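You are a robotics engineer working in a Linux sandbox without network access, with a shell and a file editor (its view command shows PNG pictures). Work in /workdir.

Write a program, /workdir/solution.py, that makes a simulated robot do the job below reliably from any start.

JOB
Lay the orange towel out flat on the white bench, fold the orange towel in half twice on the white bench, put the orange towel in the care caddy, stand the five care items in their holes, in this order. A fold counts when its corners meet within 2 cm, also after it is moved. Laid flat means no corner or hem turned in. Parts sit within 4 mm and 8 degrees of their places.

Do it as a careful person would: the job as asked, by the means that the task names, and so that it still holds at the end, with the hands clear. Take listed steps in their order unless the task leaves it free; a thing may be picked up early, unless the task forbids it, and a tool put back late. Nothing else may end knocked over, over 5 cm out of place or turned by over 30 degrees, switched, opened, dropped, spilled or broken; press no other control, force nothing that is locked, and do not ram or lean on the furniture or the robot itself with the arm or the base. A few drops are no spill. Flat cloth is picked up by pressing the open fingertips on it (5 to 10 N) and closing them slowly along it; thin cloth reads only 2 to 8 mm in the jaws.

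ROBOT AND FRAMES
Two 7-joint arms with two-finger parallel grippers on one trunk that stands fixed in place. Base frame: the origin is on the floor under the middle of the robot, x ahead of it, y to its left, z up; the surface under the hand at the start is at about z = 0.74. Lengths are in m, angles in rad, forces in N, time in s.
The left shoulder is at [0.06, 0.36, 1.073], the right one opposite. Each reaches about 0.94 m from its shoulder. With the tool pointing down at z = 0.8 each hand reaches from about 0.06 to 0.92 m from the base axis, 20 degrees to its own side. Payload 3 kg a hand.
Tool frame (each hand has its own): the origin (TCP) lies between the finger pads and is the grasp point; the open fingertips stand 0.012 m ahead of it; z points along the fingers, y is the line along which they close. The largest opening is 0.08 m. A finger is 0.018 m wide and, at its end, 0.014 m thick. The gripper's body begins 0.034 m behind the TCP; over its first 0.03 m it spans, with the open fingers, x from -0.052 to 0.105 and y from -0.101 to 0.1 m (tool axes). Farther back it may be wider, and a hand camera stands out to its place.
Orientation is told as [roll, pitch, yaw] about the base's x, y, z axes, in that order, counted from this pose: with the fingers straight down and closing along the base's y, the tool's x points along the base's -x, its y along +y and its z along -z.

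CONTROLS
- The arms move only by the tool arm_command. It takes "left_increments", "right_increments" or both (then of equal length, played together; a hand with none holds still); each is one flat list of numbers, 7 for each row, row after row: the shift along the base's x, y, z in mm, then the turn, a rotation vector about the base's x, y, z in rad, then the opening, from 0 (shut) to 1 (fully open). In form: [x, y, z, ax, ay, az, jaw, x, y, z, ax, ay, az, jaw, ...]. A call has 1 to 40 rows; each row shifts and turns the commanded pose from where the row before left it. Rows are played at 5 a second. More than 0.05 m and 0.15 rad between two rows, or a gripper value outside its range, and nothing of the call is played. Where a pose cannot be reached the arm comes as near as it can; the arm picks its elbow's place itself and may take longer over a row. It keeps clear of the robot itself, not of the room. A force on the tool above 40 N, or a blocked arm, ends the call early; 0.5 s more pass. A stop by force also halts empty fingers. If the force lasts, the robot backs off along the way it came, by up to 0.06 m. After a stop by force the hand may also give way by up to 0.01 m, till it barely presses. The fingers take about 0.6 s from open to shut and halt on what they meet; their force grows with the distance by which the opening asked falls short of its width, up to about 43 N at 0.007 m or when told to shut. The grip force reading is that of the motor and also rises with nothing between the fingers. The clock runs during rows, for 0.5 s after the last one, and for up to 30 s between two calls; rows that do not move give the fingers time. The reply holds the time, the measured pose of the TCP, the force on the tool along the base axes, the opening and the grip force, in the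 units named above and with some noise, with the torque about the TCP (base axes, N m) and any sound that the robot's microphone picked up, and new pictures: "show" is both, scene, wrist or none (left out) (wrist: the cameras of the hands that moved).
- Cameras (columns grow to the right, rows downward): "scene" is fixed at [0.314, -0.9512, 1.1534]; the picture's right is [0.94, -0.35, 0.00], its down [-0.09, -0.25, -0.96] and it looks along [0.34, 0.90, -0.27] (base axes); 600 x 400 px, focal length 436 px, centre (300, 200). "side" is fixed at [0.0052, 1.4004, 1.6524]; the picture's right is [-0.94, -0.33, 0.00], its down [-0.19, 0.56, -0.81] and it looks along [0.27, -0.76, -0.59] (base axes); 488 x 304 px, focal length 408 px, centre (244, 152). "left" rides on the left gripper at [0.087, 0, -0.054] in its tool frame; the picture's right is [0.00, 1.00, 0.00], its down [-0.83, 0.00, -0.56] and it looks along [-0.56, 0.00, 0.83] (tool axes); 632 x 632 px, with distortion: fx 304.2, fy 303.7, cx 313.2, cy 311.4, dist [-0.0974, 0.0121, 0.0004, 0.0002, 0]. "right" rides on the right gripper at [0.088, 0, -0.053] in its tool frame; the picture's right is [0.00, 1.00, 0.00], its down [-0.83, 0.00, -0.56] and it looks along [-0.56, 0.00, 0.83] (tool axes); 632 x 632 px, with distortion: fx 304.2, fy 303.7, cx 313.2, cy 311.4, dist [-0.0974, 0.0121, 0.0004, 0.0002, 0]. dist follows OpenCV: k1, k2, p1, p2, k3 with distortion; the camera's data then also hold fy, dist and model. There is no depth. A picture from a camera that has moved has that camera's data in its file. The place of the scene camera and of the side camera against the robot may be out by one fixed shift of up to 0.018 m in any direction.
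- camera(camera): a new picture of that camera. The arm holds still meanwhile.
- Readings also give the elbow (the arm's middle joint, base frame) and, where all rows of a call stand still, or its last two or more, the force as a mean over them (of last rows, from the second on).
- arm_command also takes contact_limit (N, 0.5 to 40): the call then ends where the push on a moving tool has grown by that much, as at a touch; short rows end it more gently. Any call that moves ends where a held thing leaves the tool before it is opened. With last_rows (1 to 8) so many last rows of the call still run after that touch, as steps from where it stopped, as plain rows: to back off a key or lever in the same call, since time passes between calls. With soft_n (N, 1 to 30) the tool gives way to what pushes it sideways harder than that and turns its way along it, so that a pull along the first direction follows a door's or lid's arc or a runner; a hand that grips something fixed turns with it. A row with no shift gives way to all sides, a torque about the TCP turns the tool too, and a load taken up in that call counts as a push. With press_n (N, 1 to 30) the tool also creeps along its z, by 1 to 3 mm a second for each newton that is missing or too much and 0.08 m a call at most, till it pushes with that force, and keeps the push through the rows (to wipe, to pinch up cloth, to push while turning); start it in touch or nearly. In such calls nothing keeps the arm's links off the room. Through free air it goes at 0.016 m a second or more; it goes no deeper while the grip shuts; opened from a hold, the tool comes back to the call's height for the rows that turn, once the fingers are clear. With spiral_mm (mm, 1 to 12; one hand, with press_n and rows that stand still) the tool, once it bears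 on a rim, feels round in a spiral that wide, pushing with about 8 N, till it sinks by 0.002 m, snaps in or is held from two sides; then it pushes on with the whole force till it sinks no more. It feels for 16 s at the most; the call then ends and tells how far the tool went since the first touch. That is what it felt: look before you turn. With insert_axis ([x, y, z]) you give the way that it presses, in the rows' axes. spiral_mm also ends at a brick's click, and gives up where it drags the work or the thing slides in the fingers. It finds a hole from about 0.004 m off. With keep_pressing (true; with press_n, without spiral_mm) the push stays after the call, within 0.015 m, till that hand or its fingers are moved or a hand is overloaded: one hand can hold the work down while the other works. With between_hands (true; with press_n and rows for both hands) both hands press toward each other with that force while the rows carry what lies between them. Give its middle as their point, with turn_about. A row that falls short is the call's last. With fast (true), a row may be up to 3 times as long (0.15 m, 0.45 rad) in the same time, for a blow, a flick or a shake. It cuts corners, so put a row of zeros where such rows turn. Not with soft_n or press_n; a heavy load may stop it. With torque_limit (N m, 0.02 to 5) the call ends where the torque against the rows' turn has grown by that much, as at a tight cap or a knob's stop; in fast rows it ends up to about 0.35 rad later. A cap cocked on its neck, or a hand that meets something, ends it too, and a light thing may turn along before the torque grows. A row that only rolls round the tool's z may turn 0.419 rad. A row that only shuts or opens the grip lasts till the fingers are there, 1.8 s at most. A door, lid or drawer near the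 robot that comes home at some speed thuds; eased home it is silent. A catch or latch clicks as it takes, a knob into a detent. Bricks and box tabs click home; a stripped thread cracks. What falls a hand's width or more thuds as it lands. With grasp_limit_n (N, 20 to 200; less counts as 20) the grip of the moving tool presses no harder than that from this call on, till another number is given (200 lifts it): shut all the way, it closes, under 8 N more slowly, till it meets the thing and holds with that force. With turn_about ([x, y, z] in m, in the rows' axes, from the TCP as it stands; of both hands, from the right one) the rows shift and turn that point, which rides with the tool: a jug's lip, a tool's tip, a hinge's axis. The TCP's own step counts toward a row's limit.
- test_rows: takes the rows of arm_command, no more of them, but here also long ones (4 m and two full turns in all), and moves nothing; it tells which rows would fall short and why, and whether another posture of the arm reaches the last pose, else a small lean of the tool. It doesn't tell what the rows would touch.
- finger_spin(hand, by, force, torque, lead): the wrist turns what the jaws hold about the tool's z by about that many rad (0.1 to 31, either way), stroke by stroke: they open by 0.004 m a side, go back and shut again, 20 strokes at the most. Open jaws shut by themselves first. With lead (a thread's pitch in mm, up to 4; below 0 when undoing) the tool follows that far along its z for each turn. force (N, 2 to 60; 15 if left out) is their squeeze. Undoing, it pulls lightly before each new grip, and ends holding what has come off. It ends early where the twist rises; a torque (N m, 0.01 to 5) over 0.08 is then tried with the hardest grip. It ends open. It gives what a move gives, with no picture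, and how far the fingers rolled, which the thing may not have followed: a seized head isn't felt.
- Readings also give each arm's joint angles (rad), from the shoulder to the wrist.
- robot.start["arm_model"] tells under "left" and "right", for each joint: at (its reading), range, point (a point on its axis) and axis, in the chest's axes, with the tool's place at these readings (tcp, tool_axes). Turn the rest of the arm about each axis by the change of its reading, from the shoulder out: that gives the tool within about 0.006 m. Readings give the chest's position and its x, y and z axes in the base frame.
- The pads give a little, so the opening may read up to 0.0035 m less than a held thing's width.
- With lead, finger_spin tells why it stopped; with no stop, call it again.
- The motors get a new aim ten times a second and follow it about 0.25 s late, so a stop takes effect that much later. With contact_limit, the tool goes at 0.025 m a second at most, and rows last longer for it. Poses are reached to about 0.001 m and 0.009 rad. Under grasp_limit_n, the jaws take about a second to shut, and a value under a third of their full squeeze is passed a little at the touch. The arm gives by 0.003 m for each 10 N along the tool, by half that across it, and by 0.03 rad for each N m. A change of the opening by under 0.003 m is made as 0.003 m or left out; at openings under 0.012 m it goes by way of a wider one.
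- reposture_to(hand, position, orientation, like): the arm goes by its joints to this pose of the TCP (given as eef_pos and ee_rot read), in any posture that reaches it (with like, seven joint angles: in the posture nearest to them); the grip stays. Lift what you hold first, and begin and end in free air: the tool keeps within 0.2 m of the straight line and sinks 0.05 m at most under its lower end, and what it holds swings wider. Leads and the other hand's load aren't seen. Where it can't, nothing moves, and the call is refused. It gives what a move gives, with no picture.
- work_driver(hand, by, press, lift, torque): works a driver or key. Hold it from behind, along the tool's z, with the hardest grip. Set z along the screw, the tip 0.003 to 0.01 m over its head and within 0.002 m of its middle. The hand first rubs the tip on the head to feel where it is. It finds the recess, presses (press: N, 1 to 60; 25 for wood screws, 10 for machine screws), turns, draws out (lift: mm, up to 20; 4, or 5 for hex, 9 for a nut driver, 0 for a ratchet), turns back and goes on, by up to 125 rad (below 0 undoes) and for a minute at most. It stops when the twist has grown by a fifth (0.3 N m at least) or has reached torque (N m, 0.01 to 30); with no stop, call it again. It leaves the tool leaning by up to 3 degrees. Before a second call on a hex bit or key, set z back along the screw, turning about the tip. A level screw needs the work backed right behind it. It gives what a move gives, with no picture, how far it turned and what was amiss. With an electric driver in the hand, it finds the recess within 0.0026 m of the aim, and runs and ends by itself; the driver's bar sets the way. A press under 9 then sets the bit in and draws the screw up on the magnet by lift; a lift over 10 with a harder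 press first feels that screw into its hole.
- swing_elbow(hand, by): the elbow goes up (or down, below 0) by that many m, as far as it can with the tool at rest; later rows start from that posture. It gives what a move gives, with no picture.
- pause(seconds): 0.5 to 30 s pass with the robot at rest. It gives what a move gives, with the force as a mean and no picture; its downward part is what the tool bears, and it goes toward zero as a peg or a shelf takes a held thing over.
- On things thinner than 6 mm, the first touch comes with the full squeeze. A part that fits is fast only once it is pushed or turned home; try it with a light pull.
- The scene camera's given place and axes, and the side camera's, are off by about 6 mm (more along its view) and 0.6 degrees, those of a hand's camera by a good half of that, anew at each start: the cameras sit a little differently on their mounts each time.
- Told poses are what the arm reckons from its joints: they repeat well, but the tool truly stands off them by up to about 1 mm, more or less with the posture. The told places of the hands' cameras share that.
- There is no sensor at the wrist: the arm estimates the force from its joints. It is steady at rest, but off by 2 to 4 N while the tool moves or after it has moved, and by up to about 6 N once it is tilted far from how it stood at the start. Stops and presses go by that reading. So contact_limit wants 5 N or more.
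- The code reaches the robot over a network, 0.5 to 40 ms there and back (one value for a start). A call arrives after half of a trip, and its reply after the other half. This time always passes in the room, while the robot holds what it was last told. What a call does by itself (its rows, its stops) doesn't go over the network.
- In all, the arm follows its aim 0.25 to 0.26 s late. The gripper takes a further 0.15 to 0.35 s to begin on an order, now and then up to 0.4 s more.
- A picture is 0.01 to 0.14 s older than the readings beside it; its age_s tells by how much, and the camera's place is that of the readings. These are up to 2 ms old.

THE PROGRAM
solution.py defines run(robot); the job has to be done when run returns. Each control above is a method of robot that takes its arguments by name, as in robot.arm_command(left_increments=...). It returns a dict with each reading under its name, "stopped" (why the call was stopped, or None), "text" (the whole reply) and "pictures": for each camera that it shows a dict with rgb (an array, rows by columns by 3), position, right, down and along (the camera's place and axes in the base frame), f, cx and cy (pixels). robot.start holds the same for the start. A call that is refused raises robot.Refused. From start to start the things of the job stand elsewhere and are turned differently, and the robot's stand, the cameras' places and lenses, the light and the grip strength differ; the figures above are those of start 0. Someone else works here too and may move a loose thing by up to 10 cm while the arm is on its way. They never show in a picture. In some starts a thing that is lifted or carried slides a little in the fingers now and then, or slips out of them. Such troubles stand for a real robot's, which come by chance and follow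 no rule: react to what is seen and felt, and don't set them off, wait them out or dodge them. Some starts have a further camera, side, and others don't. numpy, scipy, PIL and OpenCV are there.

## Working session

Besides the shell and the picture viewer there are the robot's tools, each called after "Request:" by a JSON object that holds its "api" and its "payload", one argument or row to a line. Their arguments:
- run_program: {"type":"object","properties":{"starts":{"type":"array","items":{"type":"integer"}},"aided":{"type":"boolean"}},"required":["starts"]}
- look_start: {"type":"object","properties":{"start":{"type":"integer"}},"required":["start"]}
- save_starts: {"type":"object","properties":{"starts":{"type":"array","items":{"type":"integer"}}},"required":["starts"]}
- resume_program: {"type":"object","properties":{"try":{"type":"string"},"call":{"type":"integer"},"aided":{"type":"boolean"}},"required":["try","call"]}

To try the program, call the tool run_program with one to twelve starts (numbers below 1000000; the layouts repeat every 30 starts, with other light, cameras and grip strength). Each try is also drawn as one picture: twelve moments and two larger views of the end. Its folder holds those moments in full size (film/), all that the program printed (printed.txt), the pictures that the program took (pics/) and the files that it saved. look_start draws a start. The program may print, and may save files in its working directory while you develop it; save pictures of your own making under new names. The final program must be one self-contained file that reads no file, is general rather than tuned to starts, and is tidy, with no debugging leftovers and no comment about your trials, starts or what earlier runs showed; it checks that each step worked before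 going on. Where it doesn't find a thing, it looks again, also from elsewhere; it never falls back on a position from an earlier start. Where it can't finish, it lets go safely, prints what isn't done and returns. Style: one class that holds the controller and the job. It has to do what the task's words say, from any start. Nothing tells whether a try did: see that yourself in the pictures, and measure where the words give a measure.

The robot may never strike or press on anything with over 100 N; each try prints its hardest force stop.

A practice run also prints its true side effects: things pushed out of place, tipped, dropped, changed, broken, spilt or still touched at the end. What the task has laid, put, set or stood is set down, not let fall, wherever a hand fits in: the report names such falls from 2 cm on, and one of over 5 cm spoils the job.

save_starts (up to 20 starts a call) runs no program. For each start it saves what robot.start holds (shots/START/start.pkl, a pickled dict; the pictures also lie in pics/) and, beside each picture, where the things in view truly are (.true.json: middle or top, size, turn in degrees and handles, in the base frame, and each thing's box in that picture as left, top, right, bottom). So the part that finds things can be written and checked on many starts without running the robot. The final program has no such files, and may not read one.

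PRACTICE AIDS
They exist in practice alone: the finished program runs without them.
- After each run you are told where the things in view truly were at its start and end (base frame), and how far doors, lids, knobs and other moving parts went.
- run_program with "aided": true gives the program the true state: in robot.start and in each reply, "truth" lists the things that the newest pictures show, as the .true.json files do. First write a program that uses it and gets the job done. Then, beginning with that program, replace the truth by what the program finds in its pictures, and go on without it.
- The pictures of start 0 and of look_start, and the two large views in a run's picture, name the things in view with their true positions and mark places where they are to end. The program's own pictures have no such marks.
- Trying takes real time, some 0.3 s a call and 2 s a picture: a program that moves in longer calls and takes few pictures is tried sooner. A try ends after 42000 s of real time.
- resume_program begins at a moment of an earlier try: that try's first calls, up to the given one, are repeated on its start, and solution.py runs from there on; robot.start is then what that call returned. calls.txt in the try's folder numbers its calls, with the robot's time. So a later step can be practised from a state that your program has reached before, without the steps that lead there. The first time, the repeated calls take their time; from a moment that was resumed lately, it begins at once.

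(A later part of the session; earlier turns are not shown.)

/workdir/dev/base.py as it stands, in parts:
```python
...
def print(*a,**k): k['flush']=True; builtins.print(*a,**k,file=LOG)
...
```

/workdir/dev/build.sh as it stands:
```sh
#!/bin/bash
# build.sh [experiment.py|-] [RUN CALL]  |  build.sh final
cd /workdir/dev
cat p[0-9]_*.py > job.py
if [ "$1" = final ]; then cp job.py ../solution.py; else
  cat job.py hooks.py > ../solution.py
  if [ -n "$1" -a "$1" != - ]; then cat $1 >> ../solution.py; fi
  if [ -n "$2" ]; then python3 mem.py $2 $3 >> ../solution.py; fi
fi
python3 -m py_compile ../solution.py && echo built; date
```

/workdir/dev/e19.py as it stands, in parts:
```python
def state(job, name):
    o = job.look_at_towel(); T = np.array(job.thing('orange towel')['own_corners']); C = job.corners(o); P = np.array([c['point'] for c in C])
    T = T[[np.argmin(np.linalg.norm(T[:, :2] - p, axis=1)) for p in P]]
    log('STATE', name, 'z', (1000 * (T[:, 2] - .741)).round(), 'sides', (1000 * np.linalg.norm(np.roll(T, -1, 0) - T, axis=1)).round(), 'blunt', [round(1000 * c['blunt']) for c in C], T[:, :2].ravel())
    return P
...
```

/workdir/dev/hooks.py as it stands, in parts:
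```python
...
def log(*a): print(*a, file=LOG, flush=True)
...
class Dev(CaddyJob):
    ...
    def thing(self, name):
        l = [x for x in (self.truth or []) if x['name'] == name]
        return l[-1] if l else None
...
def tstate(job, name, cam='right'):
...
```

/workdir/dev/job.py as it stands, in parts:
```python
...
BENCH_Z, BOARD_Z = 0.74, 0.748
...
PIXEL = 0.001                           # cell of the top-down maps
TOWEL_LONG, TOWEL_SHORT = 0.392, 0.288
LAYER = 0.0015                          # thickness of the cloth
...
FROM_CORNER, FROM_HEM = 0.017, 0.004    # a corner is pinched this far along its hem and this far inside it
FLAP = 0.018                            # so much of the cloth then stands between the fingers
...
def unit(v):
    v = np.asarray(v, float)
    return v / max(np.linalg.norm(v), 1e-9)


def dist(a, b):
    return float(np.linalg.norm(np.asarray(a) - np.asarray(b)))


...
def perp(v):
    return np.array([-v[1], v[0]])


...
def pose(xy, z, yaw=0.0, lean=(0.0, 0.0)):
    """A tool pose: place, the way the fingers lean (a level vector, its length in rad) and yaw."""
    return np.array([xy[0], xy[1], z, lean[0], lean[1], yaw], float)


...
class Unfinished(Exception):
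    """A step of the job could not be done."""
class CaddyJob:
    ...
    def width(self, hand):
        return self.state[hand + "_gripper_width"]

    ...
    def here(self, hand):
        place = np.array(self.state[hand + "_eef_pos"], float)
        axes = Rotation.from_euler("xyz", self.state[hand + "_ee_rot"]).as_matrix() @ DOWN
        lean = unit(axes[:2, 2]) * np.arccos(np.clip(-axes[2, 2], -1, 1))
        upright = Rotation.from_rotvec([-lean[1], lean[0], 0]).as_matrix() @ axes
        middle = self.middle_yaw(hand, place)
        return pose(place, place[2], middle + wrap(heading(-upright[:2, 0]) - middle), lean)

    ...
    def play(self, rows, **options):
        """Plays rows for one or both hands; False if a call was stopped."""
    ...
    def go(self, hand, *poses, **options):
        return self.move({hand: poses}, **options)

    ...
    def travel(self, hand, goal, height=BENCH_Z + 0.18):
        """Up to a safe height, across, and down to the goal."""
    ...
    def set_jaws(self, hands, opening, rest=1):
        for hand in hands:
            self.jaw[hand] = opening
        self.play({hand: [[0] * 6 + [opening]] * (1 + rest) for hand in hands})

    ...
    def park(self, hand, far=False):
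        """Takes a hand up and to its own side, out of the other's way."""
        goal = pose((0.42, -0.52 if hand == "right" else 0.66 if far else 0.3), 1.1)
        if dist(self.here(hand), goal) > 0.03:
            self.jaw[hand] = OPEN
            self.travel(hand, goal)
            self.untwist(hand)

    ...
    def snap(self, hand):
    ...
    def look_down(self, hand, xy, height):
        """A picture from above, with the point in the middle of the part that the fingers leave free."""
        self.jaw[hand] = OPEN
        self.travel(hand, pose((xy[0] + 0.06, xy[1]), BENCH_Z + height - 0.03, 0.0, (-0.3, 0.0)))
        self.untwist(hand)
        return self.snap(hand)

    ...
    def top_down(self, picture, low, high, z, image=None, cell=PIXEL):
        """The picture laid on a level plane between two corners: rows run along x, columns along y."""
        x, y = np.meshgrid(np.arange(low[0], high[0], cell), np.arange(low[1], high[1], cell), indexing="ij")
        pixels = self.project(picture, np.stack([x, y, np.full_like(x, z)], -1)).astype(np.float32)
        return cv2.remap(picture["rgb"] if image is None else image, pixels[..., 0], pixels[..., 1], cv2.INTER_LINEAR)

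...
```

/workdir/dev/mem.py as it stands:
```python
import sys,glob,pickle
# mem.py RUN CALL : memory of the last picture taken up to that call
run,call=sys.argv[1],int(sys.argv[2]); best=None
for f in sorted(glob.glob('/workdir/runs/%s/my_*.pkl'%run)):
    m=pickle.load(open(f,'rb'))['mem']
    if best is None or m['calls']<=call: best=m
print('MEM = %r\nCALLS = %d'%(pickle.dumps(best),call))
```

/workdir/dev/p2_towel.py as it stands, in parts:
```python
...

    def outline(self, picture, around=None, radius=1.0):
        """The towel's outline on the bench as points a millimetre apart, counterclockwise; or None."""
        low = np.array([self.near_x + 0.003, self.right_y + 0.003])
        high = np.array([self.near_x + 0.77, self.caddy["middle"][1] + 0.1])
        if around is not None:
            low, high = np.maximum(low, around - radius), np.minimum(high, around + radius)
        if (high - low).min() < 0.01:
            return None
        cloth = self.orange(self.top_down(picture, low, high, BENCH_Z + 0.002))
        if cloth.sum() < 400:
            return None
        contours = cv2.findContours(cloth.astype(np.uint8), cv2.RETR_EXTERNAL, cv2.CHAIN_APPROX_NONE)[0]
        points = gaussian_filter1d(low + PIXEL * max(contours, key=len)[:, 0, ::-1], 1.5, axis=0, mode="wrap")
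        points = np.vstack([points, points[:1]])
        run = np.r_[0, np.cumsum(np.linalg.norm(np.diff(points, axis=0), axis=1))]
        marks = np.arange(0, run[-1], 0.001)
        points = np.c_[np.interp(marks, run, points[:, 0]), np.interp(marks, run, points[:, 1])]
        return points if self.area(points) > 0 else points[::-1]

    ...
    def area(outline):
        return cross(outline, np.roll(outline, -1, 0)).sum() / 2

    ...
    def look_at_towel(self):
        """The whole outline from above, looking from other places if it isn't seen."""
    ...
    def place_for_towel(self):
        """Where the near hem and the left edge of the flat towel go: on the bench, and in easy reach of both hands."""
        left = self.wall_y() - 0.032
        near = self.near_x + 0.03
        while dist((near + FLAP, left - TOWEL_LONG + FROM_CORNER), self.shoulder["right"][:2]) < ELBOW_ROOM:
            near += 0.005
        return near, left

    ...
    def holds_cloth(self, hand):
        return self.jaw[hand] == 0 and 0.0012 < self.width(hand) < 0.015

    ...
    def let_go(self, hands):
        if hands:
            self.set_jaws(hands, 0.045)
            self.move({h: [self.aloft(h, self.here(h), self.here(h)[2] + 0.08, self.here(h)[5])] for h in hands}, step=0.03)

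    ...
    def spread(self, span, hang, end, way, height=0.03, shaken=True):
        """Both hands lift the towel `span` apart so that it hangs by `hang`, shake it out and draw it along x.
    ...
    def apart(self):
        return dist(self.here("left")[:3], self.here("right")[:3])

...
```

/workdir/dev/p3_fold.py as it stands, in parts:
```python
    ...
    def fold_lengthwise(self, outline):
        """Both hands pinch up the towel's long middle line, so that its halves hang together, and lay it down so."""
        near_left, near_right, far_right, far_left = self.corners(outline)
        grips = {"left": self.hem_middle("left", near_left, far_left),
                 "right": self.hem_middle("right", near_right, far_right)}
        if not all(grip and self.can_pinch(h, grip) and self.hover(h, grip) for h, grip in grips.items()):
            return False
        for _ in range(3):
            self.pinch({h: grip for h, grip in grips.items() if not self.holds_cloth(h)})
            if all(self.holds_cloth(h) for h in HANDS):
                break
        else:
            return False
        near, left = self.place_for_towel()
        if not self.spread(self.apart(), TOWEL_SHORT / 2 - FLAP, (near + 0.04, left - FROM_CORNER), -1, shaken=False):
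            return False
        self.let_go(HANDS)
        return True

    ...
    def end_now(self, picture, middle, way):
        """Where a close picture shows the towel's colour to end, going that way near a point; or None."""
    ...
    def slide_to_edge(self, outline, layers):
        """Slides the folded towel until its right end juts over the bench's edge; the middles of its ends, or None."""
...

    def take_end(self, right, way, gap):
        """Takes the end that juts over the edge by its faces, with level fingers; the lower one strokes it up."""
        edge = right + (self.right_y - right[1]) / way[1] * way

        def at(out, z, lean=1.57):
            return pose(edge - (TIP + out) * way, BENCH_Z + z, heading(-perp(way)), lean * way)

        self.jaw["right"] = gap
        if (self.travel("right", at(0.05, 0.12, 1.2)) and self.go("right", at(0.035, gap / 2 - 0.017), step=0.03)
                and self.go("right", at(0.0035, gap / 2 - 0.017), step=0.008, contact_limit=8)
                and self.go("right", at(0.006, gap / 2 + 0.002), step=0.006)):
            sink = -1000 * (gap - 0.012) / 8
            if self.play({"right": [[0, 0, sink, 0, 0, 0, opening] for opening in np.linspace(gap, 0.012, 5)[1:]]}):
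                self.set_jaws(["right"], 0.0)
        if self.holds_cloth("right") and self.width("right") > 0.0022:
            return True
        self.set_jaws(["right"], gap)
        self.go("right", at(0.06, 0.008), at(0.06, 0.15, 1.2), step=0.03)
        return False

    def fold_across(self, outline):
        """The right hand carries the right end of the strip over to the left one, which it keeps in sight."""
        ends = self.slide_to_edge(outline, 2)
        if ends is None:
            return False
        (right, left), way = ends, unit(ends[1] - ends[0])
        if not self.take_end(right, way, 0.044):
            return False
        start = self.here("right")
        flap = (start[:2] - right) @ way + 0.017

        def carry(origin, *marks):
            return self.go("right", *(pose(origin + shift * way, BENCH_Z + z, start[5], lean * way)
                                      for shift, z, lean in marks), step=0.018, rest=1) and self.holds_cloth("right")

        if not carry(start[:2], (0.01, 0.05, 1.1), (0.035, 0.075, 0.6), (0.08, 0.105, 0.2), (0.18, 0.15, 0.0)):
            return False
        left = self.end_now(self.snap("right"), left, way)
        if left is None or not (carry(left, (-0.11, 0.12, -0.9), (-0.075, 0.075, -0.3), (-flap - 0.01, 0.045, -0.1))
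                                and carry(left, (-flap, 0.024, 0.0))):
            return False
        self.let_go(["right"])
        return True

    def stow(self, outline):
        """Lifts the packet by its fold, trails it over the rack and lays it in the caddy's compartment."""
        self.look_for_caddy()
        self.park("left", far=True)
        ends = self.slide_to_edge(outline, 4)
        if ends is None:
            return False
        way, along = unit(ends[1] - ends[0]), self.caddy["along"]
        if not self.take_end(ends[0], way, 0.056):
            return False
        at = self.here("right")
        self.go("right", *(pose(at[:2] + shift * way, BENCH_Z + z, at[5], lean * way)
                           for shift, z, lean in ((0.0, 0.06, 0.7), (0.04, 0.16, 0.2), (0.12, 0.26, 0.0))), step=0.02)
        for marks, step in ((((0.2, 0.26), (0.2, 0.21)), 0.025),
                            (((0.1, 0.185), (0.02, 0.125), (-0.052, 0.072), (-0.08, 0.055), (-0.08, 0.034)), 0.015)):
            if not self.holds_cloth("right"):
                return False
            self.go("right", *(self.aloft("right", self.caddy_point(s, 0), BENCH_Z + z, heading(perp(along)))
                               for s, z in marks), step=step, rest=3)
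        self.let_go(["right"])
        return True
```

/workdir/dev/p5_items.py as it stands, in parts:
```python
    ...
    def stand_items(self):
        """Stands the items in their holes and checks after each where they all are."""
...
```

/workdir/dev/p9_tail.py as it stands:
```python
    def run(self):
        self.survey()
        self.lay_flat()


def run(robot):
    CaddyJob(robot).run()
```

View /workdir/v/a.png

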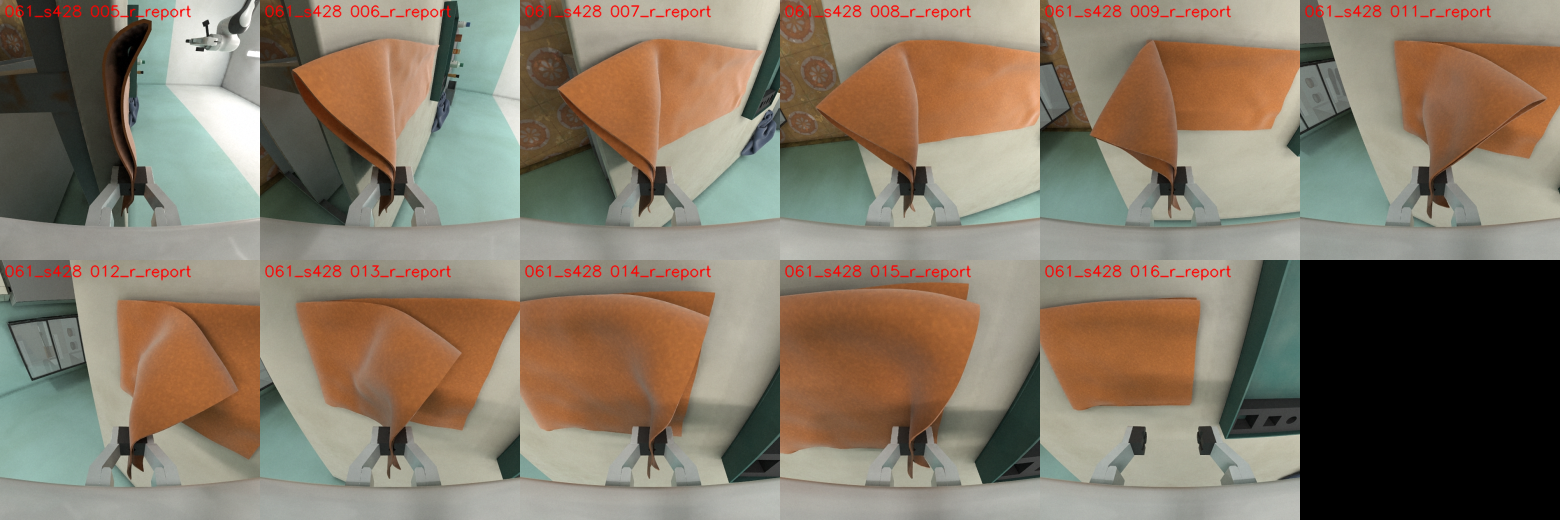

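```bash
cd /workdir/dev; python3 - <<'E'
s=open('p3_fold.py').read()
a=s.index('    def fold_across'); b=s.index('    def stow')
s=s[:a]+'''    def fold_across(self, outline):
        """The right hand carries the right end of the strip over to the left one, which it keeps in sight."""
        ends = self.slide_to_edge(outline, 2)
        if ends is None:
            return False
        way = unit(ends[1] - ends[0])
        right, left = ends - 0.024 * perp(way)      # held nearer to its two corners, they cannot curl under
        if not self.take_end(right, way, 0.044, 0.0036):
            return False
        start = self.here("right")
        flap = (start[:2] - right) @ way + 0.019

        def carry(origin, *marks):
            return self.go("right", *(pose(origin + shift * way, BENCH_Z + z, start[5], lean * way)
                                      for shift, z, lean in marks), step=0.018, rest=1) and self.holds_cloth("right")

        if not carry(start[:2], (0.01, 0.05, 1.1), (0.035, 0.075, 0.6), (0.08, 0.105, 0.2), (0.18, 0.15, 0.0)):
            return False
        left = self.end_now(self.snap("right"), left, way)
        if left is None or not (carry(left - flap * way, (-0.09, 0.12, -0.4), (-0.07, 0.1, -0.6), (-0.053, 0.075, -0.3))
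                                and carry(left - flap * way, (-0.01, 0.045, -0.1), (0.0, 0.024, 0.0))):
            return False
        self.let_go(["right"])
        return True

'''+s[b:]
s=s.replace('def take_end(self, right, way, gap):','def take_end(self, right, way, gap, thickest):')
s=s.replace('''        self.jaw["right"] = gap
        if (self.travel("right", at(0.05, 0.12, 1.2)) and self.go("right", at(0.035, gap / 2 - 0.017), step=0.03)
                and self.go("right", at(0.0035, gap / 2 - 0.017), step=0.008, contact_limit=8)
                and self.go("right", at(0.006, gap / 2 + 0.002), step=0.006)):
            sink = -1000 * (gap - 0.012) / 8
            if self.play({"right": [[0, 0, sink, 0, 0, 0, opening] for opening in np.linspace(gap, 0.012, 5)[1:]]}):
                self.set_jaws(["right"], 0.0)
        if self.holds_cloth("right") and self.width("right") > 0.0022:
            return True
        self.set_jaws(["right"], gap)
        self.go("right", at(0.06, 0.008), at(0.06, 0.15, 1.2), step=0.03)
        return False
''','''        self.jaw["right"] = gap
        if not self.travel("right", at(0.05, 0.12, 1.2)):
            return False
        for out, stroke in ((0.0035, 0.0025), (0.002, 0.005), (0.002, 0.001)):
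            if (self.go("right", at(0.035, gap / 2 - 0.017), step=0.03)
                    and self.go("right", at(out, gap / 2 - 0.017), step=0.008, contact_limit=8)
                    and self.go("right", at(out + stroke, gap / 2 + 0.002), step=0.006)
                    and self.play({"right": [[0, 0, -1000 * (gap - 0.012) / 8, 0, 0, 0, opening]
                                             for opening in np.linspace(gap, 0.012, 5)[1:]]})):
                self.set_jaws(["right"], 0.0)
            if self.jaw["right"] == 0 and 0.0022 < self.width("right") < thickest:
                return True
            self.set_jaws(["right"], gap)
            self.go("right", at(0.035, 0.006), step=0.015)
        self.go("right", at(0.05, 0.15, 1.2), step=0.03)
        return False
''')
s=s.replace('self.take_end(ends[0], way, 0.056)','self.take_end(ends[0], way, 0.056, 0.015)')
s=s.replace('((0.0, 0.06, 0.7), (0.04, 0.16, 0.2), (0.12, 0.26, 0.0))','((0.0, 0.05, 1.1), (0.04, 0.16, 0.3), (0.12, 0.26, 0.0))')
s=s.replace('''        near, left = self.place_for_towel()
        if not self.spread(self.apart(), TOWEL_SHORT / 2 - FLAP, (near + 0.04, left - FROM_CORNER), -1, shaken=False):''','''        end = (0.43, self.place_for_towel()[1] - FROM_CORNER)
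        if not self.spread(self.apart(), TOWEL_SHORT / 2 - FLAP, end, -1, shaken=False):''')
s+='''    def folded(self, length, layers):
        """The towel's outline if it is a full rectangle of that length and half the towel's width; else None."""
        self.park("left")
        middle = self.look_at_towel().mean(0)
        outline = self.outline(self.look_down("right", middle, 0.3), z=BENCH_Z + LAYER * layers)
        if outline is None:
            return None
        sides = PIXEL * np.sort(cv2.minAreaRect((outline / PIXEL).astype(np.float32))[1])
        self.measured = sides, self.area(outline) / sides.prod()
        neat = np.abs(sides - [TOWEL_SHORT / 2, length]).max() < 0.03 and self.area(outline) > 0.85 * sides.prod()
        return outline if neat else None

    def fold_and_stow(self):
        """Takes the towel through its steps, and begins anew where one of them doesn't pass its check."""
        for _ in range(5):
            outline = self.lay_flat()
            for step, length, layers in ((self.fold_lengthwise, TOWEL_LONG, 2), (self.fold_across, TOWEL_LONG / 2, 4),
                                         (self.stow, TOWEL_LONG / 2, 6)):
                outline = self.folded(length, layers) if step(outline) else None
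                if outline is None:
                    break
            else:
                return
        raise Unfinished("the towel could not be folded and stowed")

'''
open('p3_fold.py','w').write(s)
s=open('p2_towel.py').read()
s=s.replace('def outline(self, picture, around=None, radius=1.0):','def outline(self, picture, around=None, radius=1.0, z=BENCH_Z + 0.002):').replace('self.top_down(picture, low, high, BENCH_Z + 0.002))','self.top_down(picture, low, high, z))')
open('p2_towel.py','w').write(s)
s=open('p9_tail.py').read().replace('        self.lay_flat()','        self.fold_and_stow()\n        self.stand_items()')
open('p9_tail.py','w').write(s)
E
cat > e30.py <<'E'
def experiment(job):
    lf, fo = Dev.lay_flat, Dev.folded
    def lay_flat(self):
        o = lf(self); tstate(self, 'flat', None); print('flat at %.0f' % self.state['time_s']); return o
    def folded(self, length, layers):
        self.measured = None; o = fo(self, length, layers); tstate(self, 'fold%d' % layers, None)
        T = np.array(self.thing('orange towel')['own_corners'])[self.T0]
        e = max(dist(T[a], T[b]) for a, b in (((0, 3), (1, 2)) if layers == 2 else combinations(range(4), 2)))
        log('CHECK', layers, 'worst %.0f' % (1000 * e), self.measured, o is not None); print('layers', layers, 'worst %.0f' % (1000 * e), o is not None)
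        if layers > 2: self.look_down('right', T[3, :2], 0.17)
        return o
    Dev.lay_flat, Dev.folded = lay_flat, folded
    job.run()
E
tail -32 p5_items.py; ./build.sh e30.py
```

```text
        reading = self.look_at_item(hand, item, places[item], self.grasp_pose(hand, item, top, places)[0][5])
        if reading is None:
            return False
        stands, top, angle = reading
        if not stands:
            self.set_upright(item, top, angle, places)
        elif self.close_on(hand, item, self.grasp_pose(hand, item, top, places, angle if item.square else None)[0]):
            if self.stretch(hand, self.hole(item), top[2]) < 0.705 and self.insert(hand, item):
                return True
            if self.holds(hand, item):
                self.set_down(hand, item.parts[-1][1] - item.grip)
            else:
                self.release(hand)
        return False

    def stand_items(self):
        """Stands the items in their holes and checks after each where they all are."""
        tries, seated = dict.fromkeys(ITEMS, 0), dict.fromkeys(ITEMS, False)
        while True:
            places = self.find_items()
            left = [item for item in ITEMS if not (seated[item] and item in places and self.in_hole(item, places[item]))]
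            if not left:
                return
            tops = {item: self.top_of(item, places[item]) for item in left if item in places and tries[item] < 6}
            if not tops:
                raise Unfinished("not in its hole: " + ", ".join(item.name for item in left))
            roomy = [item for item, top in tops.items()
                     if self.grasp_pose(self.hand_for(item, top), item, top, places)[1] > 0.003]
            item = (roomy or list(tops))[0]
            tries[item] += 1
            seated[item] = self.stand(item, places)

built
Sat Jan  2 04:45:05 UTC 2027
```

Request:
{"api": "run_program", "payload": {
  "starts": [450,451,452,453,454,455,456,458,463,468,470,472],
  "aided": true
}}

```text
start 450: the program ran to its end; ended at 754 s after 401 calls; force stops 0; side effects: none; picture: runs/062_start450/film.png
truly, at the start (base frame, m): orange towel middle [0.44, -0.198, 0.761], its own corners [[0.451, -0.31, 0.747], [0.416, -0.244, 0.741], [0.533, -0.151, 0.754], [0.415, -0.204, 0.741]], 19% lying open; white bench top [0.64, 0.179, 0.74], turned 90.0 degrees; care caddy top [0.415, 0.154, 0.744], turned 90.0 degrees; green solution bottle middle [0.492, 0.349, 0.794], turned -90.0 degrees; mini whitener bottle middle [0.306, 0.349, 0.788], turned -90.0 degrees; round dauber brush middle [0.552, 0.349, 0.79], turned -90.0 degrees; suede eraser middle [0.428, 0.349, 0.779], turned -90.0 degrees; cedar block middle [0.366, 0.349, 0.775], turned -90.0 degrees; stock board middle [0.43, 0.349, 0.744], turned -90.0 degrees; care caddy middle [0.445, 0.154, 0.758], turned -90.0 degrees; folded grey shorts middle [0.436, 0.579, 0.764], turned -89.0 degrees; folded black shorts middle [0.428, 0.576, 0.748], turned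 -91.0 degrees; blue work shorts middle [0.863, 0.533, 0.768], its own corners (two of the hem, then the upper outer ends) [[0.907, 0.486, 0.741], [0.894, 0.594, 0.741], [0.912, 0.584, 0.764], [0.95, 0.531, 0.743]], the middle of its top edge [0.869, 0.623, 0.776], 24% lying open
truly, at the end (base frame, m): orange towel middle [0.426, 0.154, 0.748], its own corners [[0.519, 0.224, 0.754], [0.525, 0.217, 0.748], [0.522, 0.224, 0.749], [0.515, 0.226, 0.748]], 25% lying open; white bench top [0.64, 0.179, 0.74], turned 90.0 degrees; care caddy top [0.412, 0.156, 0.744], turned 92.0 degrees; green solution bottle middle [0.563, 0.249, 0.79], turned -132.0 degrees; mini whitener bottle middle [0.565, 0.201, 0.784], turned -112.0 degrees; round dauber brush middle [0.566, 0.162, 0.787], turned -133.0 degrees; suede eraser middle [0.567, 0.122, 0.775], turned -88.0 degrees; cedar block middle [0.57, 0.074, 0.771], turned -176.0 degrees; stock board middle [0.43, 0.349, 0.744], turned -90.0 degrees; folded grey shorts middle [0.436, 0.579, 0.764], turned -89.0 degrees; folded black shorts middle [0.428, 0.576, 0.748], turned -91.0 degrees
flat at 389
layers 2 worst 13 True
layers 4 worst 9 True
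layers 6 worst 13 True

start 451: the program ran to its end; ended at 918 s after 448 calls; force stops 0; side effects: none; picture: runs/062_start451/film.png
truly, at the start (base frame, m): orange towel middle [0.44, -0.277, 0.762], its own corners [[0.516, -0.359, 0.751], [0.44, -0.328, 0.741], [0.47, -0.169, 0.741], [0.424, -0.34, 0.745]], 16% lying open; white bench top [0.64, 0.079, 0.74], turned 90.0 degrees; care caddy top [0.415, 0.054, 0.744], turned 90.0 degrees; green solution bottle middle [0.492, 0.249, 0.794], turned -90.0 degrees; mini whitener bottle middle [0.306, 0.249, 0.788], turned -90.0 degrees; round dauber brush middle [0.552, 0.249, 0.79], turned -90.0 degrees; suede eraser middle [0.428, 0.249, 0.779], turned -90.0 degrees; cedar block middle [0.366, 0.249, 0.775], turned -90.0 degrees; stock board middle [0.43, 0.249, 0.744], turned -90.0 degrees; care caddy middle [0.445, 0.054, 0.758], turned -90.0 degrees; blue work shorts middle [0.863, 0.433, 0.768], its own corners (two of the hem, then the upper outer ends) [[0.907, 0.386, 0.741], [0.894, 0.494, 0.741], [0.912, 0.484, 0.764], [0.95, 0.431, 0.743]], the middle of its top edge [0.869, 0.523, 0.776], 24% lying open; folded grey shorts middle [0.436, 0.479, 0.764], turned -89.0 degrees; folded black shorts middle [0.428, 0.476, 0.748], turned -91.0 degrees
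truly, at the end (base frame, m): orange towel middle [0.424, 0.052, 0.748], its own corners [[0.516, 0.121, 0.745], [0.515, 0.118, 0.755], [0.523, 0.113, 0.76], [0.493, 0.088, 0.766]], 26% lying open; white bench top [0.64, 0.079, 0.74], turned 90.0 degrees; care caddy top [0.41, 0.056, 0.744], turned 90.0 degrees; green solution bottle middle [0.566, 0.143, 0.79], turned -135.0 degrees; mini whitener bottle middle [0.565, 0.094, 0.784], turned -113.0 degrees; round dauber brush middle [0.564, 0.054, 0.786], turned -114.0 degrees; suede eraser middle [0.565, 0.015, 0.775], turned -90.0 degrees; cedar block middle [0.564, -0.035, 0.771], turned 179.0 degrees; stock board middle [0.43, 0.249, 0.744], turned -90.0 degrees; folded grey shorts middle [0.436, 0.479, 0.764], turned -89.0 degrees; folded black shorts middle [0.428, 0.476, 0.748], turned -91.0 degrees
flat at 516
layers 2 worst 35 True
layers 4 worst 43 True
layers 6 worst 45 True

start 452: the program ran to its end; ended at 593 s after 309 calls; force stops 0; side effects: none; picture: runs/062_start452/film.png
truly, at the start (base frame, m): orange towel middle [0.547, -0.396, 0.761], its own corners [[0.556, -0.505, 0.747], [0.524, -0.436, 0.741], [0.602, -0.331, 0.771], [0.499, -0.419, 0.741]], 24% lying open; white bench top [0.69, -0.021, 0.74], turned 90.0 degrees; care caddy top [0.465, -0.046, 0.744], turned 90.0 degrees; green solution bottle middle [0.542, 0.149, 0.794], turned -90.0 degrees; mini whitener bottle middle [0.356, 0.149, 0.788], turned -90.0 degrees; round dauber brush middle [0.602, 0.149, 0.79], turned -90.0 degrees; suede eraser middle [0.491, 0.152, 0.779], turned -153.0 degrees; cedar block middle [0.416, 0.149, 0.775], turned -90.0 degrees; stock board middle [0.48,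 0.149, 0.744], turned -90.0 degrees; care caddy middle [0.495, -0.046, 0.758], turned -90.0 degrees; folded grey shorts middle [0.486, 0.379, 0.764], turned -89.0 degrees; folded black shorts middle [0.478, 0.376, 0.748], turned -91.0 degrees
truly, at the end (base frame, m): orange towel middle [0.472, -0.047, 0.748], its own corners [[0.561, 0.022, 0.745], [0.565, 0.019, 0.745], [0.573, 0.021, 0.75], [0.571, 0.02, 0.753]], 25% lying open; white bench top [0.69, -0.021, 0.74], turned 90.0 degrees; care caddy top [0.465, -0.046, 0.744], turned 90.0 degrees; green solution bottle middle [0.619, 0.042, 0.79], turned -90.0 degrees; mini whitener bottle middle [0.619, -0.006, 0.784], turned -90.0 degrees; round dauber brush middle [0.619, -0.047, 0.787], turned -112.0 degrees; suede eraser middle [0.619, -0.087, 0.775], turned 91.0 degrees; cedar block middle [0.62, -0.135, 0.771], turned -90.0 degrees; stock board middle [0.48, 0.149, 0.744], turned -90.0 degrees; folded grey shorts middle [0.486, 0.379, 0.764], turned -89.0 degrees; folded black shorts middle [0.478, 0.376, 0.748], turned -91.0 degrees
flat at 259
layers 2 worst 10 True
layers 4 worst 15 True
layers 6 worst 14 True

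start 453: the program ran to its end; ended at 671 s after 329 calls; force stops 0; side effects: none; picture: runs/062_start453/film.png
truly, at the start (base frame, m): orange towel middle [0.416, -0.301, 0.764], its own corners [[0.49, -0.395, 0.753], [0.424, -0.368, 0.742], [0.441, -0.169, 0.741], [0.397, -0.345, 0.741]], 18% lying open; white bench top [0.64, 0.029, 0.74], turned 90.0 degrees; care caddy top [0.415, 0.004, 0.744], turned 90.0 degrees; green solution bottle middle [0.492, 0.199, 0.794], turned -90.0 degrees; mini whitener bottle middle [0.306, 0.199, 0.788], turned -90.0 degrees; round dauber brush middle [0.552, 0.199, 0.79], turned -90.0 degrees; suede eraser middle [0.441, 0.197, 0.779], turned 171.0 degrees; cedar block middle [0.366, 0.199, 0.775], turned -90.0 degrees; stock board middle [0.43, 0.199, 0.744], turned -90.0 degrees; care caddy middle [0.445, 0.004, 0.758], turned -90.0 degrees; folded grey shorts middle [0.436, 0.429, 0.764], turned -89.0 degrees
truly, at the end (base frame, m): orange towel middle [0.426, 0.005, 0.748], its own corners [[0.51, 0.077, 0.745], [0.518, 0.079, 0.748], [0.52, 0.083, 0.751], [0.519, 0.078, 0.755]], 26% lying open; white bench top [0.64, 0.029, 0.74], turned 90.0 degrees; care caddy top [0.414, 0.004, 0.744], turned 90.0 degrees; green solution bottle middle [0.57, 0.093, 0.79], turned -128.0 degrees; mini whitener bottle middle [0.568, 0.043, 0.784], turned -114.0 degrees; round dauber brush middle [0.569, 0.003, 0.786], turned -113.0 degrees; suede eraser middle [0.568, -0.036, 0.775], turned 90.0 degrees; cedar block middle [0.57, -0.084, 0.771], turned 180.0 degrees; stock board middle [0.43, 0.199, 0.744], turned -90.0 degrees; folded grey shorts middle [0.436, 0.429, 0.764], turned -89.0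 degrees; folded black shorts middle [0.428, 0.426, 0.748], turned -91.0 degrees
flat at 298
layers 2 worst 17 True
layers 4 worst 19 True
layers 6 worst 13 True

start 454: the program ran to its end; ended at 705 s after 360 calls; force stops 0; side effects: none; picture: runs/062_start454/film.png
truly, at the start (base frame, m): orange towel middle [0.442, -0.176, 0.763], its own corners [[0.517, -0.247, 0.748], [0.443, -0.202, 0.741], [0.473, -0.061, 0.757], [0.424, -0.243, 0.744]], 17% lying open; white bench top [0.64, 0.179, 0.74], turned 90.0 degrees; care caddy top [0.415, 0.154, 0.744], turned 90.0 degrees; green solution bottle middle [0.492, 0.349, 0.794], turned -90.0 degrees; mini whitener bottle middle [0.283, 0.355, 0.788], turned 175.0 degrees; round dauber brush middle [0.552, 0.349, 0.79], turned -90.0 degrees; suede eraser middle [0.428, 0.349, 0.779], turned -90.0 degrees; cedar block middle [0.366, 0.349, 0.775], turned -90.0 degrees; stock board middle [0.43, 0.349, 0.744], turned -90.0 degrees; care caddy middle [0.445, 0.154, 0.758], turned -90.0 degrees; folded grey shorts middle [0.436, 0.579, 0.764], turned -89.0 degrees; folded black shorts middle [0.428, 0.576, 0.748], turned -91.0 degrees
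truly, at the end (base frame, m): orange towel middle [0.424, 0.155, 0.749], its own corners [[0.517, 0.223, 0.745], [0.513, 0.193, 0.745], [0.523, 0.216, 0.766], [0.522, 0.225, 0.748]], 25% lying open; white bench top [0.64, 0.179, 0.74], turned 90.0 degrees; care caddy top [0.415, 0.154, 0.744], turned 90.0 degrees; green solution bottle middle [0.57, 0.241, 0.79], turned -135.0 degrees; mini whitener bottle middle [0.571, 0.193, 0.784], turned 152.0 degrees; round dauber brush middle [0.57, 0.154, 0.787], turned -134.0 degrees; suede eraser middle [0.571, 0.115, 0.775], turned -90.0 degrees; cedar block middle [0.569, 0.065, 0.771], turned -180.0 degrees; stock board middle [0.43, 0.349, 0.744], turned -90.0 degrees; folded grey shorts middle [0.436, 0.579, 0.764], turned -89.0 degrees; folded black shorts middle [0.428, 0.576, 0.748], turned -91.0 degrees
flat at 377
layers 2 worst 34 True
layers 4 worst 33 True
layers 6 worst 33 True

start 455: the program ran to its end; ended at 754 s after 394 calls; force stops 1, the hardest at 40 N; side effects: none; picture: runs/062_start455/film.png
truly, at the start (base frame, m): orange towel middle [0.523, -0.303, 0.763], its own corners [[0.546, -0.403, 0.749], [0.485, -0.353, 0.741], [0.599, -0.171, 0.761], [0.484, -0.339, 0.741]], 24% lying open; white bench top [0.64, 0.079, 0.74], turned 90.0 degrees; care caddy top [0.415, 0.054, 0.744], turned 90.0 degrees; green solution bottle middle [0.492, 0.249, 0.794], turned -90.0 degrees; mini whitener bottle middle [0.285, 0.225, 0.788], turned 162.0 degrees; round dauber brush middle [0.552, 0.249, 0.79], turned -90.0 degrees; suede eraser middle [0.414, 0.258, 0.779], turned -70.0 degrees; cedar block middle [0.366, 0.249, 0.775], turned -90.0 degrees; care caddy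 middle [0.445, 0.054, 0.758], turned -90.0 degrees; stock board middle [0.43, 0.249, 0.744], turned -90.0 degrees
truly, at the end (base frame, m): orange towel middle [0.425, 0.051, 0.748], its own corners [[0.51, 0.125, 0.745], [0.516, 0.119, 0.745], [0.524, 0.123, 0.75], [0.521, 0.121, 0.757]], 26% lying open; white bench top [0.64, 0.079, 0.74], turned 90.0 degrees; care caddy top [0.415, 0.054, 0.744], turned 90.0 degrees; green solution bottle middle [0.571, 0.143, 0.79], turned -135.0 degrees; mini whitener bottle middle [0.569, 0.094, 0.784], turned 138.0 degrees; round dauber brush middle [0.328, -0.161, 0.75], turned 135.0 degrees; suede eraser middle [0.571, 0.013, 0.775], turned -91.0 degrees; cedar block middle [0.569, -0.036, 0.771], turned 180.0 degrees; stock board middle [0.43, 0.249, 0.744], turned -90.0 degrees; folded grey shorts middle [0.436, 0.479, 0.764], turned -89.0 degrees; folded black shorts middle [0.428, 0.476, 0.748], turned -91.0 degrees
flat at 269
layers 2 worst 7 True
layers 4 worst 16 True
layers 6 worst 17 True
<run_path>.Unfinished: not in its hole: round dauber brush

start 456: the program ran to its end; ended at 719 s after 391 calls; force stops 0; side effects: none; picture: runs/062_start456/film.png
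truly, at the start (base frame, m): orange towel middle [0.435, -0.168, 0.762], its own corners [[0.5, -0.262, 0.747], [0.428, -0.226, 0.741], [0.477, -0.081, 0.76], [0.421, -0.173, 0.741]], 20% lying open; white bench top [0.64, 0.179, 0.74], turned 90.0 degrees; care caddy top [0.415, 0.154, 0.744], turned 90.0 degrees; green solution bottle middle [0.492, 0.349, 0.794], turned -90.0 degrees; mini whitener bottle middle [0.255, 0.273, 0.753], turned 139.0 degrees; round dauber brush middle [0.552, 0.349, 0.79], turned -90.0 degrees; suede eraser middle [0.428, 0.349, 0.779], turned -90.0 degrees; cedar block middle [0.366, 0.349, 0.775], turned -90.0 degrees; stock board middle [0.43, 0.349, 0.744], turned -90.0 degrees; folded grey shorts middle [0.436, 0.579, 0.764], turned -89.0 degrees; folded black shorts middle [0.428, 0.576, 0.748], turned -91.0 degrees; care caddy middle [0.445, 0.154, 0.758], turned -90.0 degrees; blue work shorts middle [0.863, 0.533, 0.768], its own corners (two of the hem, then the upper outer ends) [[0.907, 0.486, 0.741], [0.894, 0.594, 0.741], [0.912, 0.584, 0.764], [0.95, 0.531, 0.743]], the middle of its top edge [0.869, 0.623, 0.776], 24% lying open
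truly, at the end (base frame, m): orange towel middle [0.427, 0.155, 0.748], its own corners [[0.516, 0.227, 0.745], [0.521, 0.225, 0.745], [0.521, 0.228, 0.752], [0.52, 0.222, 0.758]], 26% lying open; white bench top [0.64, 0.179, 0.74], turned 90.0 degrees; care caddy top [0.416, 0.155, 0.744], turned 90.0 degrees; green solution bottle middle [0.57, 0.243, 0.79], turned -135.0 degrees; mini whitener bottle middle [0.57, 0.195, 0.784], turned 31.0 degrees; round dauber brush middle [0.572, 0.155, 0.787], turned -135.0 degrees; suede eraser middle [0.571, 0.117, 0.775], turned -90.0 degrees; cedar block middle [0.573, 0.067, 0.771], turned -180.0 degrees; stock board middle [0.43, 0.349, 0.744], turned -90.0 degrees; folded grey shorts middle [0.436, 0.579, 0.764], turned -89.0 degrees; folded black shorts middle [0.428, 0.576, 0.748], turned -91.0 degrees
flat at 204
layers 2 worst 10 True
layers 4 worst 14 True
layers 6 worst 14 True

start 458: the program ran to its end; ended at 620 s after 325 calls; force stops 0; side effects: none; picture: runs/062_start458/film.png
truly, at the start (base frame, m): orange towel middle [0.543, -0.207, 0.761], its own corners [[0.625, -0.29, 0.753], [0.555, -0.27, 0.743], [0.586, -0.169, 0.758], [0.526, -0.26, 0.741]], 21% lying open; white bench top [0.69, 0.129, 0.74], turned 90.0 degrees; care caddy top [0.465, 0.104, 0.744], turned 90.0 degrees; green solution bottle middle [0.542, 0.299, 0.794], turned -90.0 degrees; mini whitener bottle middle [0.356, 0.299, 0.788], turned -90.0 degrees; round dauber brush middle [0.602, 0.299, 0.79], turned -90.0 degrees; suede eraser middle [0.478, 0.299, 0.779], turned -90.0 degrees; cedar block middle [0.416, 0.299, 0.775], turned -90.0 degrees; stock board middle [0.48, 0.299, 0.744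], turned -90.0 degrees; care caddy middle [0.495, 0.104, 0.758], turned -90.0 degrees; folded grey shorts middle [0.486, 0.529, 0.764], turned -89.0 degrees; folded black shorts middle [0.478, 0.526, 0.748], turned -91.0 degrees
truly, at the end (base frame, m): orange towel middle [0.471, 0.102, 0.748], its own corners [[0.571, 0.169, 0.753], [0.573, 0.169, 0.752], [0.567, 0.168, 0.746], [0.562, 0.165, 0.745]], 26% lying open; white bench top [0.69, 0.129, 0.74], turned 90.0 degrees; care caddy top [0.465, 0.104, 0.744], turned 90.0 degrees; green solution bottle middle [0.619, 0.191, 0.79], turned -136.0 degrees; mini whitener bottle middle [0.619, 0.142, 0.784], turned -135.0 degrees; round dauber brush middle [0.619, 0.103, 0.787], turned -135.0 degrees; suede eraser middle [0.619, 0.063, 0.775], turned -90.0 degrees; cedar block middle [0.62, 0.014, 0.771], turned 180.0 degrees; stock board middle [0.48, 0.299, 0.744], turned -90.0 degrees; folded grey shorts middle [0.486, 0.529, 0.764], turned -89.0 degrees; folded black shorts middle [0.478, 0.526, 0.748], turned -91.0 degrees
flat at 238
layers 2 worst 10 True
layers 4 worst 36 True
layers 6 worst 14 True

start 463: the program ran to its end; ended at 705 s after 361 calls; force stops 0; side effects: none; picture: runs/062_start463/film.png
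truly, at the start (base frame, m): orange towel middle [0.525, -0.383, 0.76], its own corners [[0.595, -0.49, 0.743], [0.531, -0.451, 0.741], [0.456, -0.201, 0.741], [0.512, -0.395, 0.741]], 28% lying open; white bench top [0.64, -0.021, 0.74], turned 90.0 degrees; care caddy top [0.415, -0.046, 0.744], turned 90.0 degrees; green solution bottle middle [0.492, 0.149, 0.794], turned -90.0 degrees; mini whitener bottle middle [0.285, 0.151, 0.788], turned 26.0 degrees; round dauber brush middle [0.552, 0.149, 0.79], turned -90.0 degrees; suede eraser middle [0.428, 0.149, 0.779], turned -90.0 degrees; cedar block middle [0.366, 0.149, 0.775], turned -90.0 degrees; stock board middle [0.43, 0.149, 0.744], turned -90.0 degrees; care caddy middle [0.445, -0.046, 0.758], turned -90.0 degrees; folded grey shorts middle [0.436, 0.379, 0.764], turned -89.0 degrees; folded black shorts middle [0.428, 0.376, 0.748], turned -91.0 degrees
truly, at the end (base frame, m): orange towel middle [0.424, -0.043, 0.749], its own corners [[0.524, 0.03, 0.75], [0.517, 0.024, 0.761], [0.509, 0.028, 0.745], [0.515, 0.029, 0.749]], 26% lying open; white bench top [0.64, -0.021, 0.74], turned 90.0 degrees; care caddy top [0.415, -0.046, 0.744], turned 90.0 degrees; green solution bottle middle [0.569, 0.041, 0.79], turned -90.0 degrees; mini whitener bottle middle [0.57, -0.006, 0.784], turned 26.0 degrees; round dauber brush middle [0.569, -0.047, 0.787], turned -113.0 degrees; suede eraser middle [0.569, -0.086, 0.775], turned -91.0 degrees; cedar block middle [0.569, -0.135, 0.771], turned -180.0 degrees; stock board middle [0.43, 0.149, 0.744], turned -90.0 degrees; folded grey shorts middle [0.436, 0.379, 0.764], turned -89.0 degrees; folded black shorts middle [0.428, 0.376, 0.748], turned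 -91.0 degrees
flat at 385
layers 2 worst 15 True
layers 4 worst 16 True
layers 6 worst 18 True

start 468: the program ran to its end; ended at 738 s after 382 calls; force stops 0; side effects: none; picture: runs/062_start468/film.png
truly, at the start (base frame, m): orange towel middle [0.589, -0.186, 0.759], its own corners [[0.625, -0.29, 0.741], [0.578, -0.236, 0.741], [0.672, -0.149, 0.755], [0.528, -0.164, 0.741]], 23% lying open; white bench top [0.69, 0.179, 0.74], turned 90.0 degrees; care caddy top [0.465, 0.154, 0.744], turned 90.0 degrees; green solution bottle middle [0.542, 0.349, 0.794], turned -90.0 degrees; mini whitener bottle middle [0.356, 0.349, 0.788], turned -90.0 degrees; round dauber brush middle [0.602, 0.349, 0.79], turned -90.0 degrees; suede eraser middle [0.478, 0.349, 0.779], turned -90.0 degrees; cedar block middle [0.416, 0.349, 0.775], turned -90.0 degrees; stock board middle [0.48, 0.349, 0.744], turned -90.0 degrees; care caddy middle [0.495, 0.154, 0.758], turned -90.0 degrees; folded grey shorts middle [0.486, 0.579, 0.764], turned -89.0 degrees; folded black shorts middle [0.478, 0.576, 0.748], turned -91.0 degrees
truly, at the end (base frame, m): orange towel middle [0.478, 0.155, 0.748], its own corners [[0.573, 0.227, 0.753], [0.574, 0.22, 0.754], [0.563, 0.229, 0.749], [0.57, 0.227, 0.751]], 26% lying open; white bench top [0.69, 0.179, 0.74], turned 90.0 degrees; care caddy top [0.465, 0.155, 0.744], turned 90.0 degrees; green solution bottle middle [0.62, 0.242, 0.79], turned -135.0 degrees; mini whitener bottle middle [0.621, 0.194, 0.784], turned -136.0 degrees; round dauber brush middle [0.621, 0.154, 0.787], turned -135.0 degrees; suede eraser middle [0.62, 0.116, 0.775], turned -90.0 degrees; cedar block middle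 [0.619, 0.065, 0.771], turned 180.0 degrees; stock board middle [0.48, 0.349, 0.744], turned -90.0 degrees; folded grey shorts middle [0.486, 0.579, 0.764], turned -89.0 degrees; folded black shorts middle [0.478, 0.576, 0.748], turned -91.0 degrees
flat at 345
layers 2 worst 17 True
layers 4 worst 18 True
layers 6 worst 16 True

start 470: the program ran to its end; ended at 705 s after 355 calls; force stops 1, the hardest at 55 N; side effects: none; picture: runs/062_start470/film.png
truly, at the start (base frame, m): orange towel middle [0.641, -0.362, 0.764], its own corners [[0.681, -0.466, 0.746], [0.619, -0.394, 0.741], [0.705, -0.286, 0.763], [0.61, -0.406, 0.741]], 19% lying open; white bench top [0.74, 0.029, 0.74], turned 90.0 degrees; care caddy top [0.515, 0.004, 0.744], turned 90.0 degrees; green solution bottle middle [0.592, 0.199, 0.794], turned -90.0 degrees; mini whitener bottle middle [0.406, 0.199, 0.788], turned -90.0 degrees; round dauber brush middle [0.652, 0.199, 0.79], turned -90.0 degrees; suede eraser middle [0.528, 0.199, 0.779], turned -90.0 degrees; cedar block middle [0.466, 0.199, 0.775], turned -90.0 degrees; stock board middle [0.53, 0.199, 0.744], turned -90.0 degrees; care caddy middle [0.545, 0.004, 0.758], turned -90.0 degrees; folded grey shorts middle [0.536, 0.429, 0.764], turned -89.0 degrees; folded black shorts middle [0.528, 0.426, 0.748], turned -91.0 degrees
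truly, at the end (base frame, m): orange towel middle [0.531, 0.001, 0.748], its own corners [[0.625, 0.072, 0.751], [0.621, 0.066, 0.748], [0.622, 0.071, 0.754], [0.628, 0.071, 0.753]], 27% lying open; white bench top [0.74, 0.029, 0.74], turned 90.0 degrees; care caddy top [0.514, 0.002, 0.744], turned 90.0 degrees; green solution bottle middle [0.669, 0.088, 0.79], turned -135.0 degrees; mini whitener bottle middle [0.668, 0.04, 0.784], turned -113.0 degrees; round dauber brush middle [0.668, -0.001, 0.787], turned -115.0 degrees; suede eraser middle [0.667, -0.039, 0.775], turned -90.0 degrees; cedar block middle [0.667, -0.087, 0.771], turned 180.0 degrees; stock board middle [0.53, 0.199, 0.744], turned -90.0 degrees; folded grey shorts middle [0.536, 0.429, 0.764], turned -89.0 degrees; folded black shorts middle [0.528, 0.426, 0.748], turned -91.0 degrees
flat at 308
layers 2 worst 12 True
layers 4 worst 15 True
layers 6 worst 10 True

start 472: the program ran to its end; ended at 649 s after 340 calls; force stops 0; side effects: none; picture: runs/062_start472/film.png
truly, at the start (base frame, m): orange towel middle [0.566, -0.249, 0.761], its own corners [[0.637, -0.334, 0.748], [0.563, -0.308, 0.741], [0.583, -0.108, 0.741], [0.554, -0.281, 0.741]], 19% lying open; white bench top [0.69, 0.129, 0.74], turned 90.0 degrees; care caddy top [0.465, 0.104, 0.744], turned 90.0 degrees; green solution bottle middle [0.542, 0.299, 0.794], turned -90.0 degrees; mini whitener bottle middle [0.356, 0.299, 0.788], turned -90.0 degrees; round dauber brush middle [0.602, 0.299, 0.79], turned -90.0 degrees; suede eraser middle [0.478, 0.299, 0.779], turned -90.0 degrees; cedar block middle [0.416, 0.299, 0.775], turned -90.0 degrees; stock board middle [0.48,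 0.299, 0.744], turned -90.0 degrees; care caddy middle [0.495, 0.104, 0.758], turned -90.0 degrees; folded grey shorts middle [0.486, 0.529, 0.764], turned -89.0 degrees; folded black shorts middle [0.478, 0.526, 0.748], turned -91.0 degrees
truly, at the end (base frame, m): orange towel middle [0.477, 0.102, 0.748], its own corners [[0.575, 0.166, 0.749], [0.579, 0.163, 0.748], [0.573, 0.167, 0.748], [0.566, 0.167, 0.746]], 26% lying open; white bench top [0.69, 0.129, 0.74], turned 90.0 degrees; care caddy top [0.464, 0.105, 0.744], turned 90.0 degrees; green solution bottle middle [0.619, 0.192, 0.79], turned -135.0 degrees; mini whitener bottle middle [0.619, 0.144, 0.784], turned -136.0 degrees; round dauber brush middle [0.619, 0.104, 0.786], turned -135.0 degrees; suede eraser middle [0.618, 0.064, 0.775], turned -90.0 degrees; cedar block middle [0.619, 0.015, 0.771], turned 179.0 degrees; stock board middle [0.48, 0.299, 0.744], turned -90.0 degrees; folded grey shorts middle [0.486, 0.529, 0.764], turned -89.0 degrees; folded black shorts middle [0.478, 0.526, 0.748], turned -91.0 degrees
flat at 331
layers 2 worst 15 True
layers 4 worst 12 True
layers 6 worst 14 True
```

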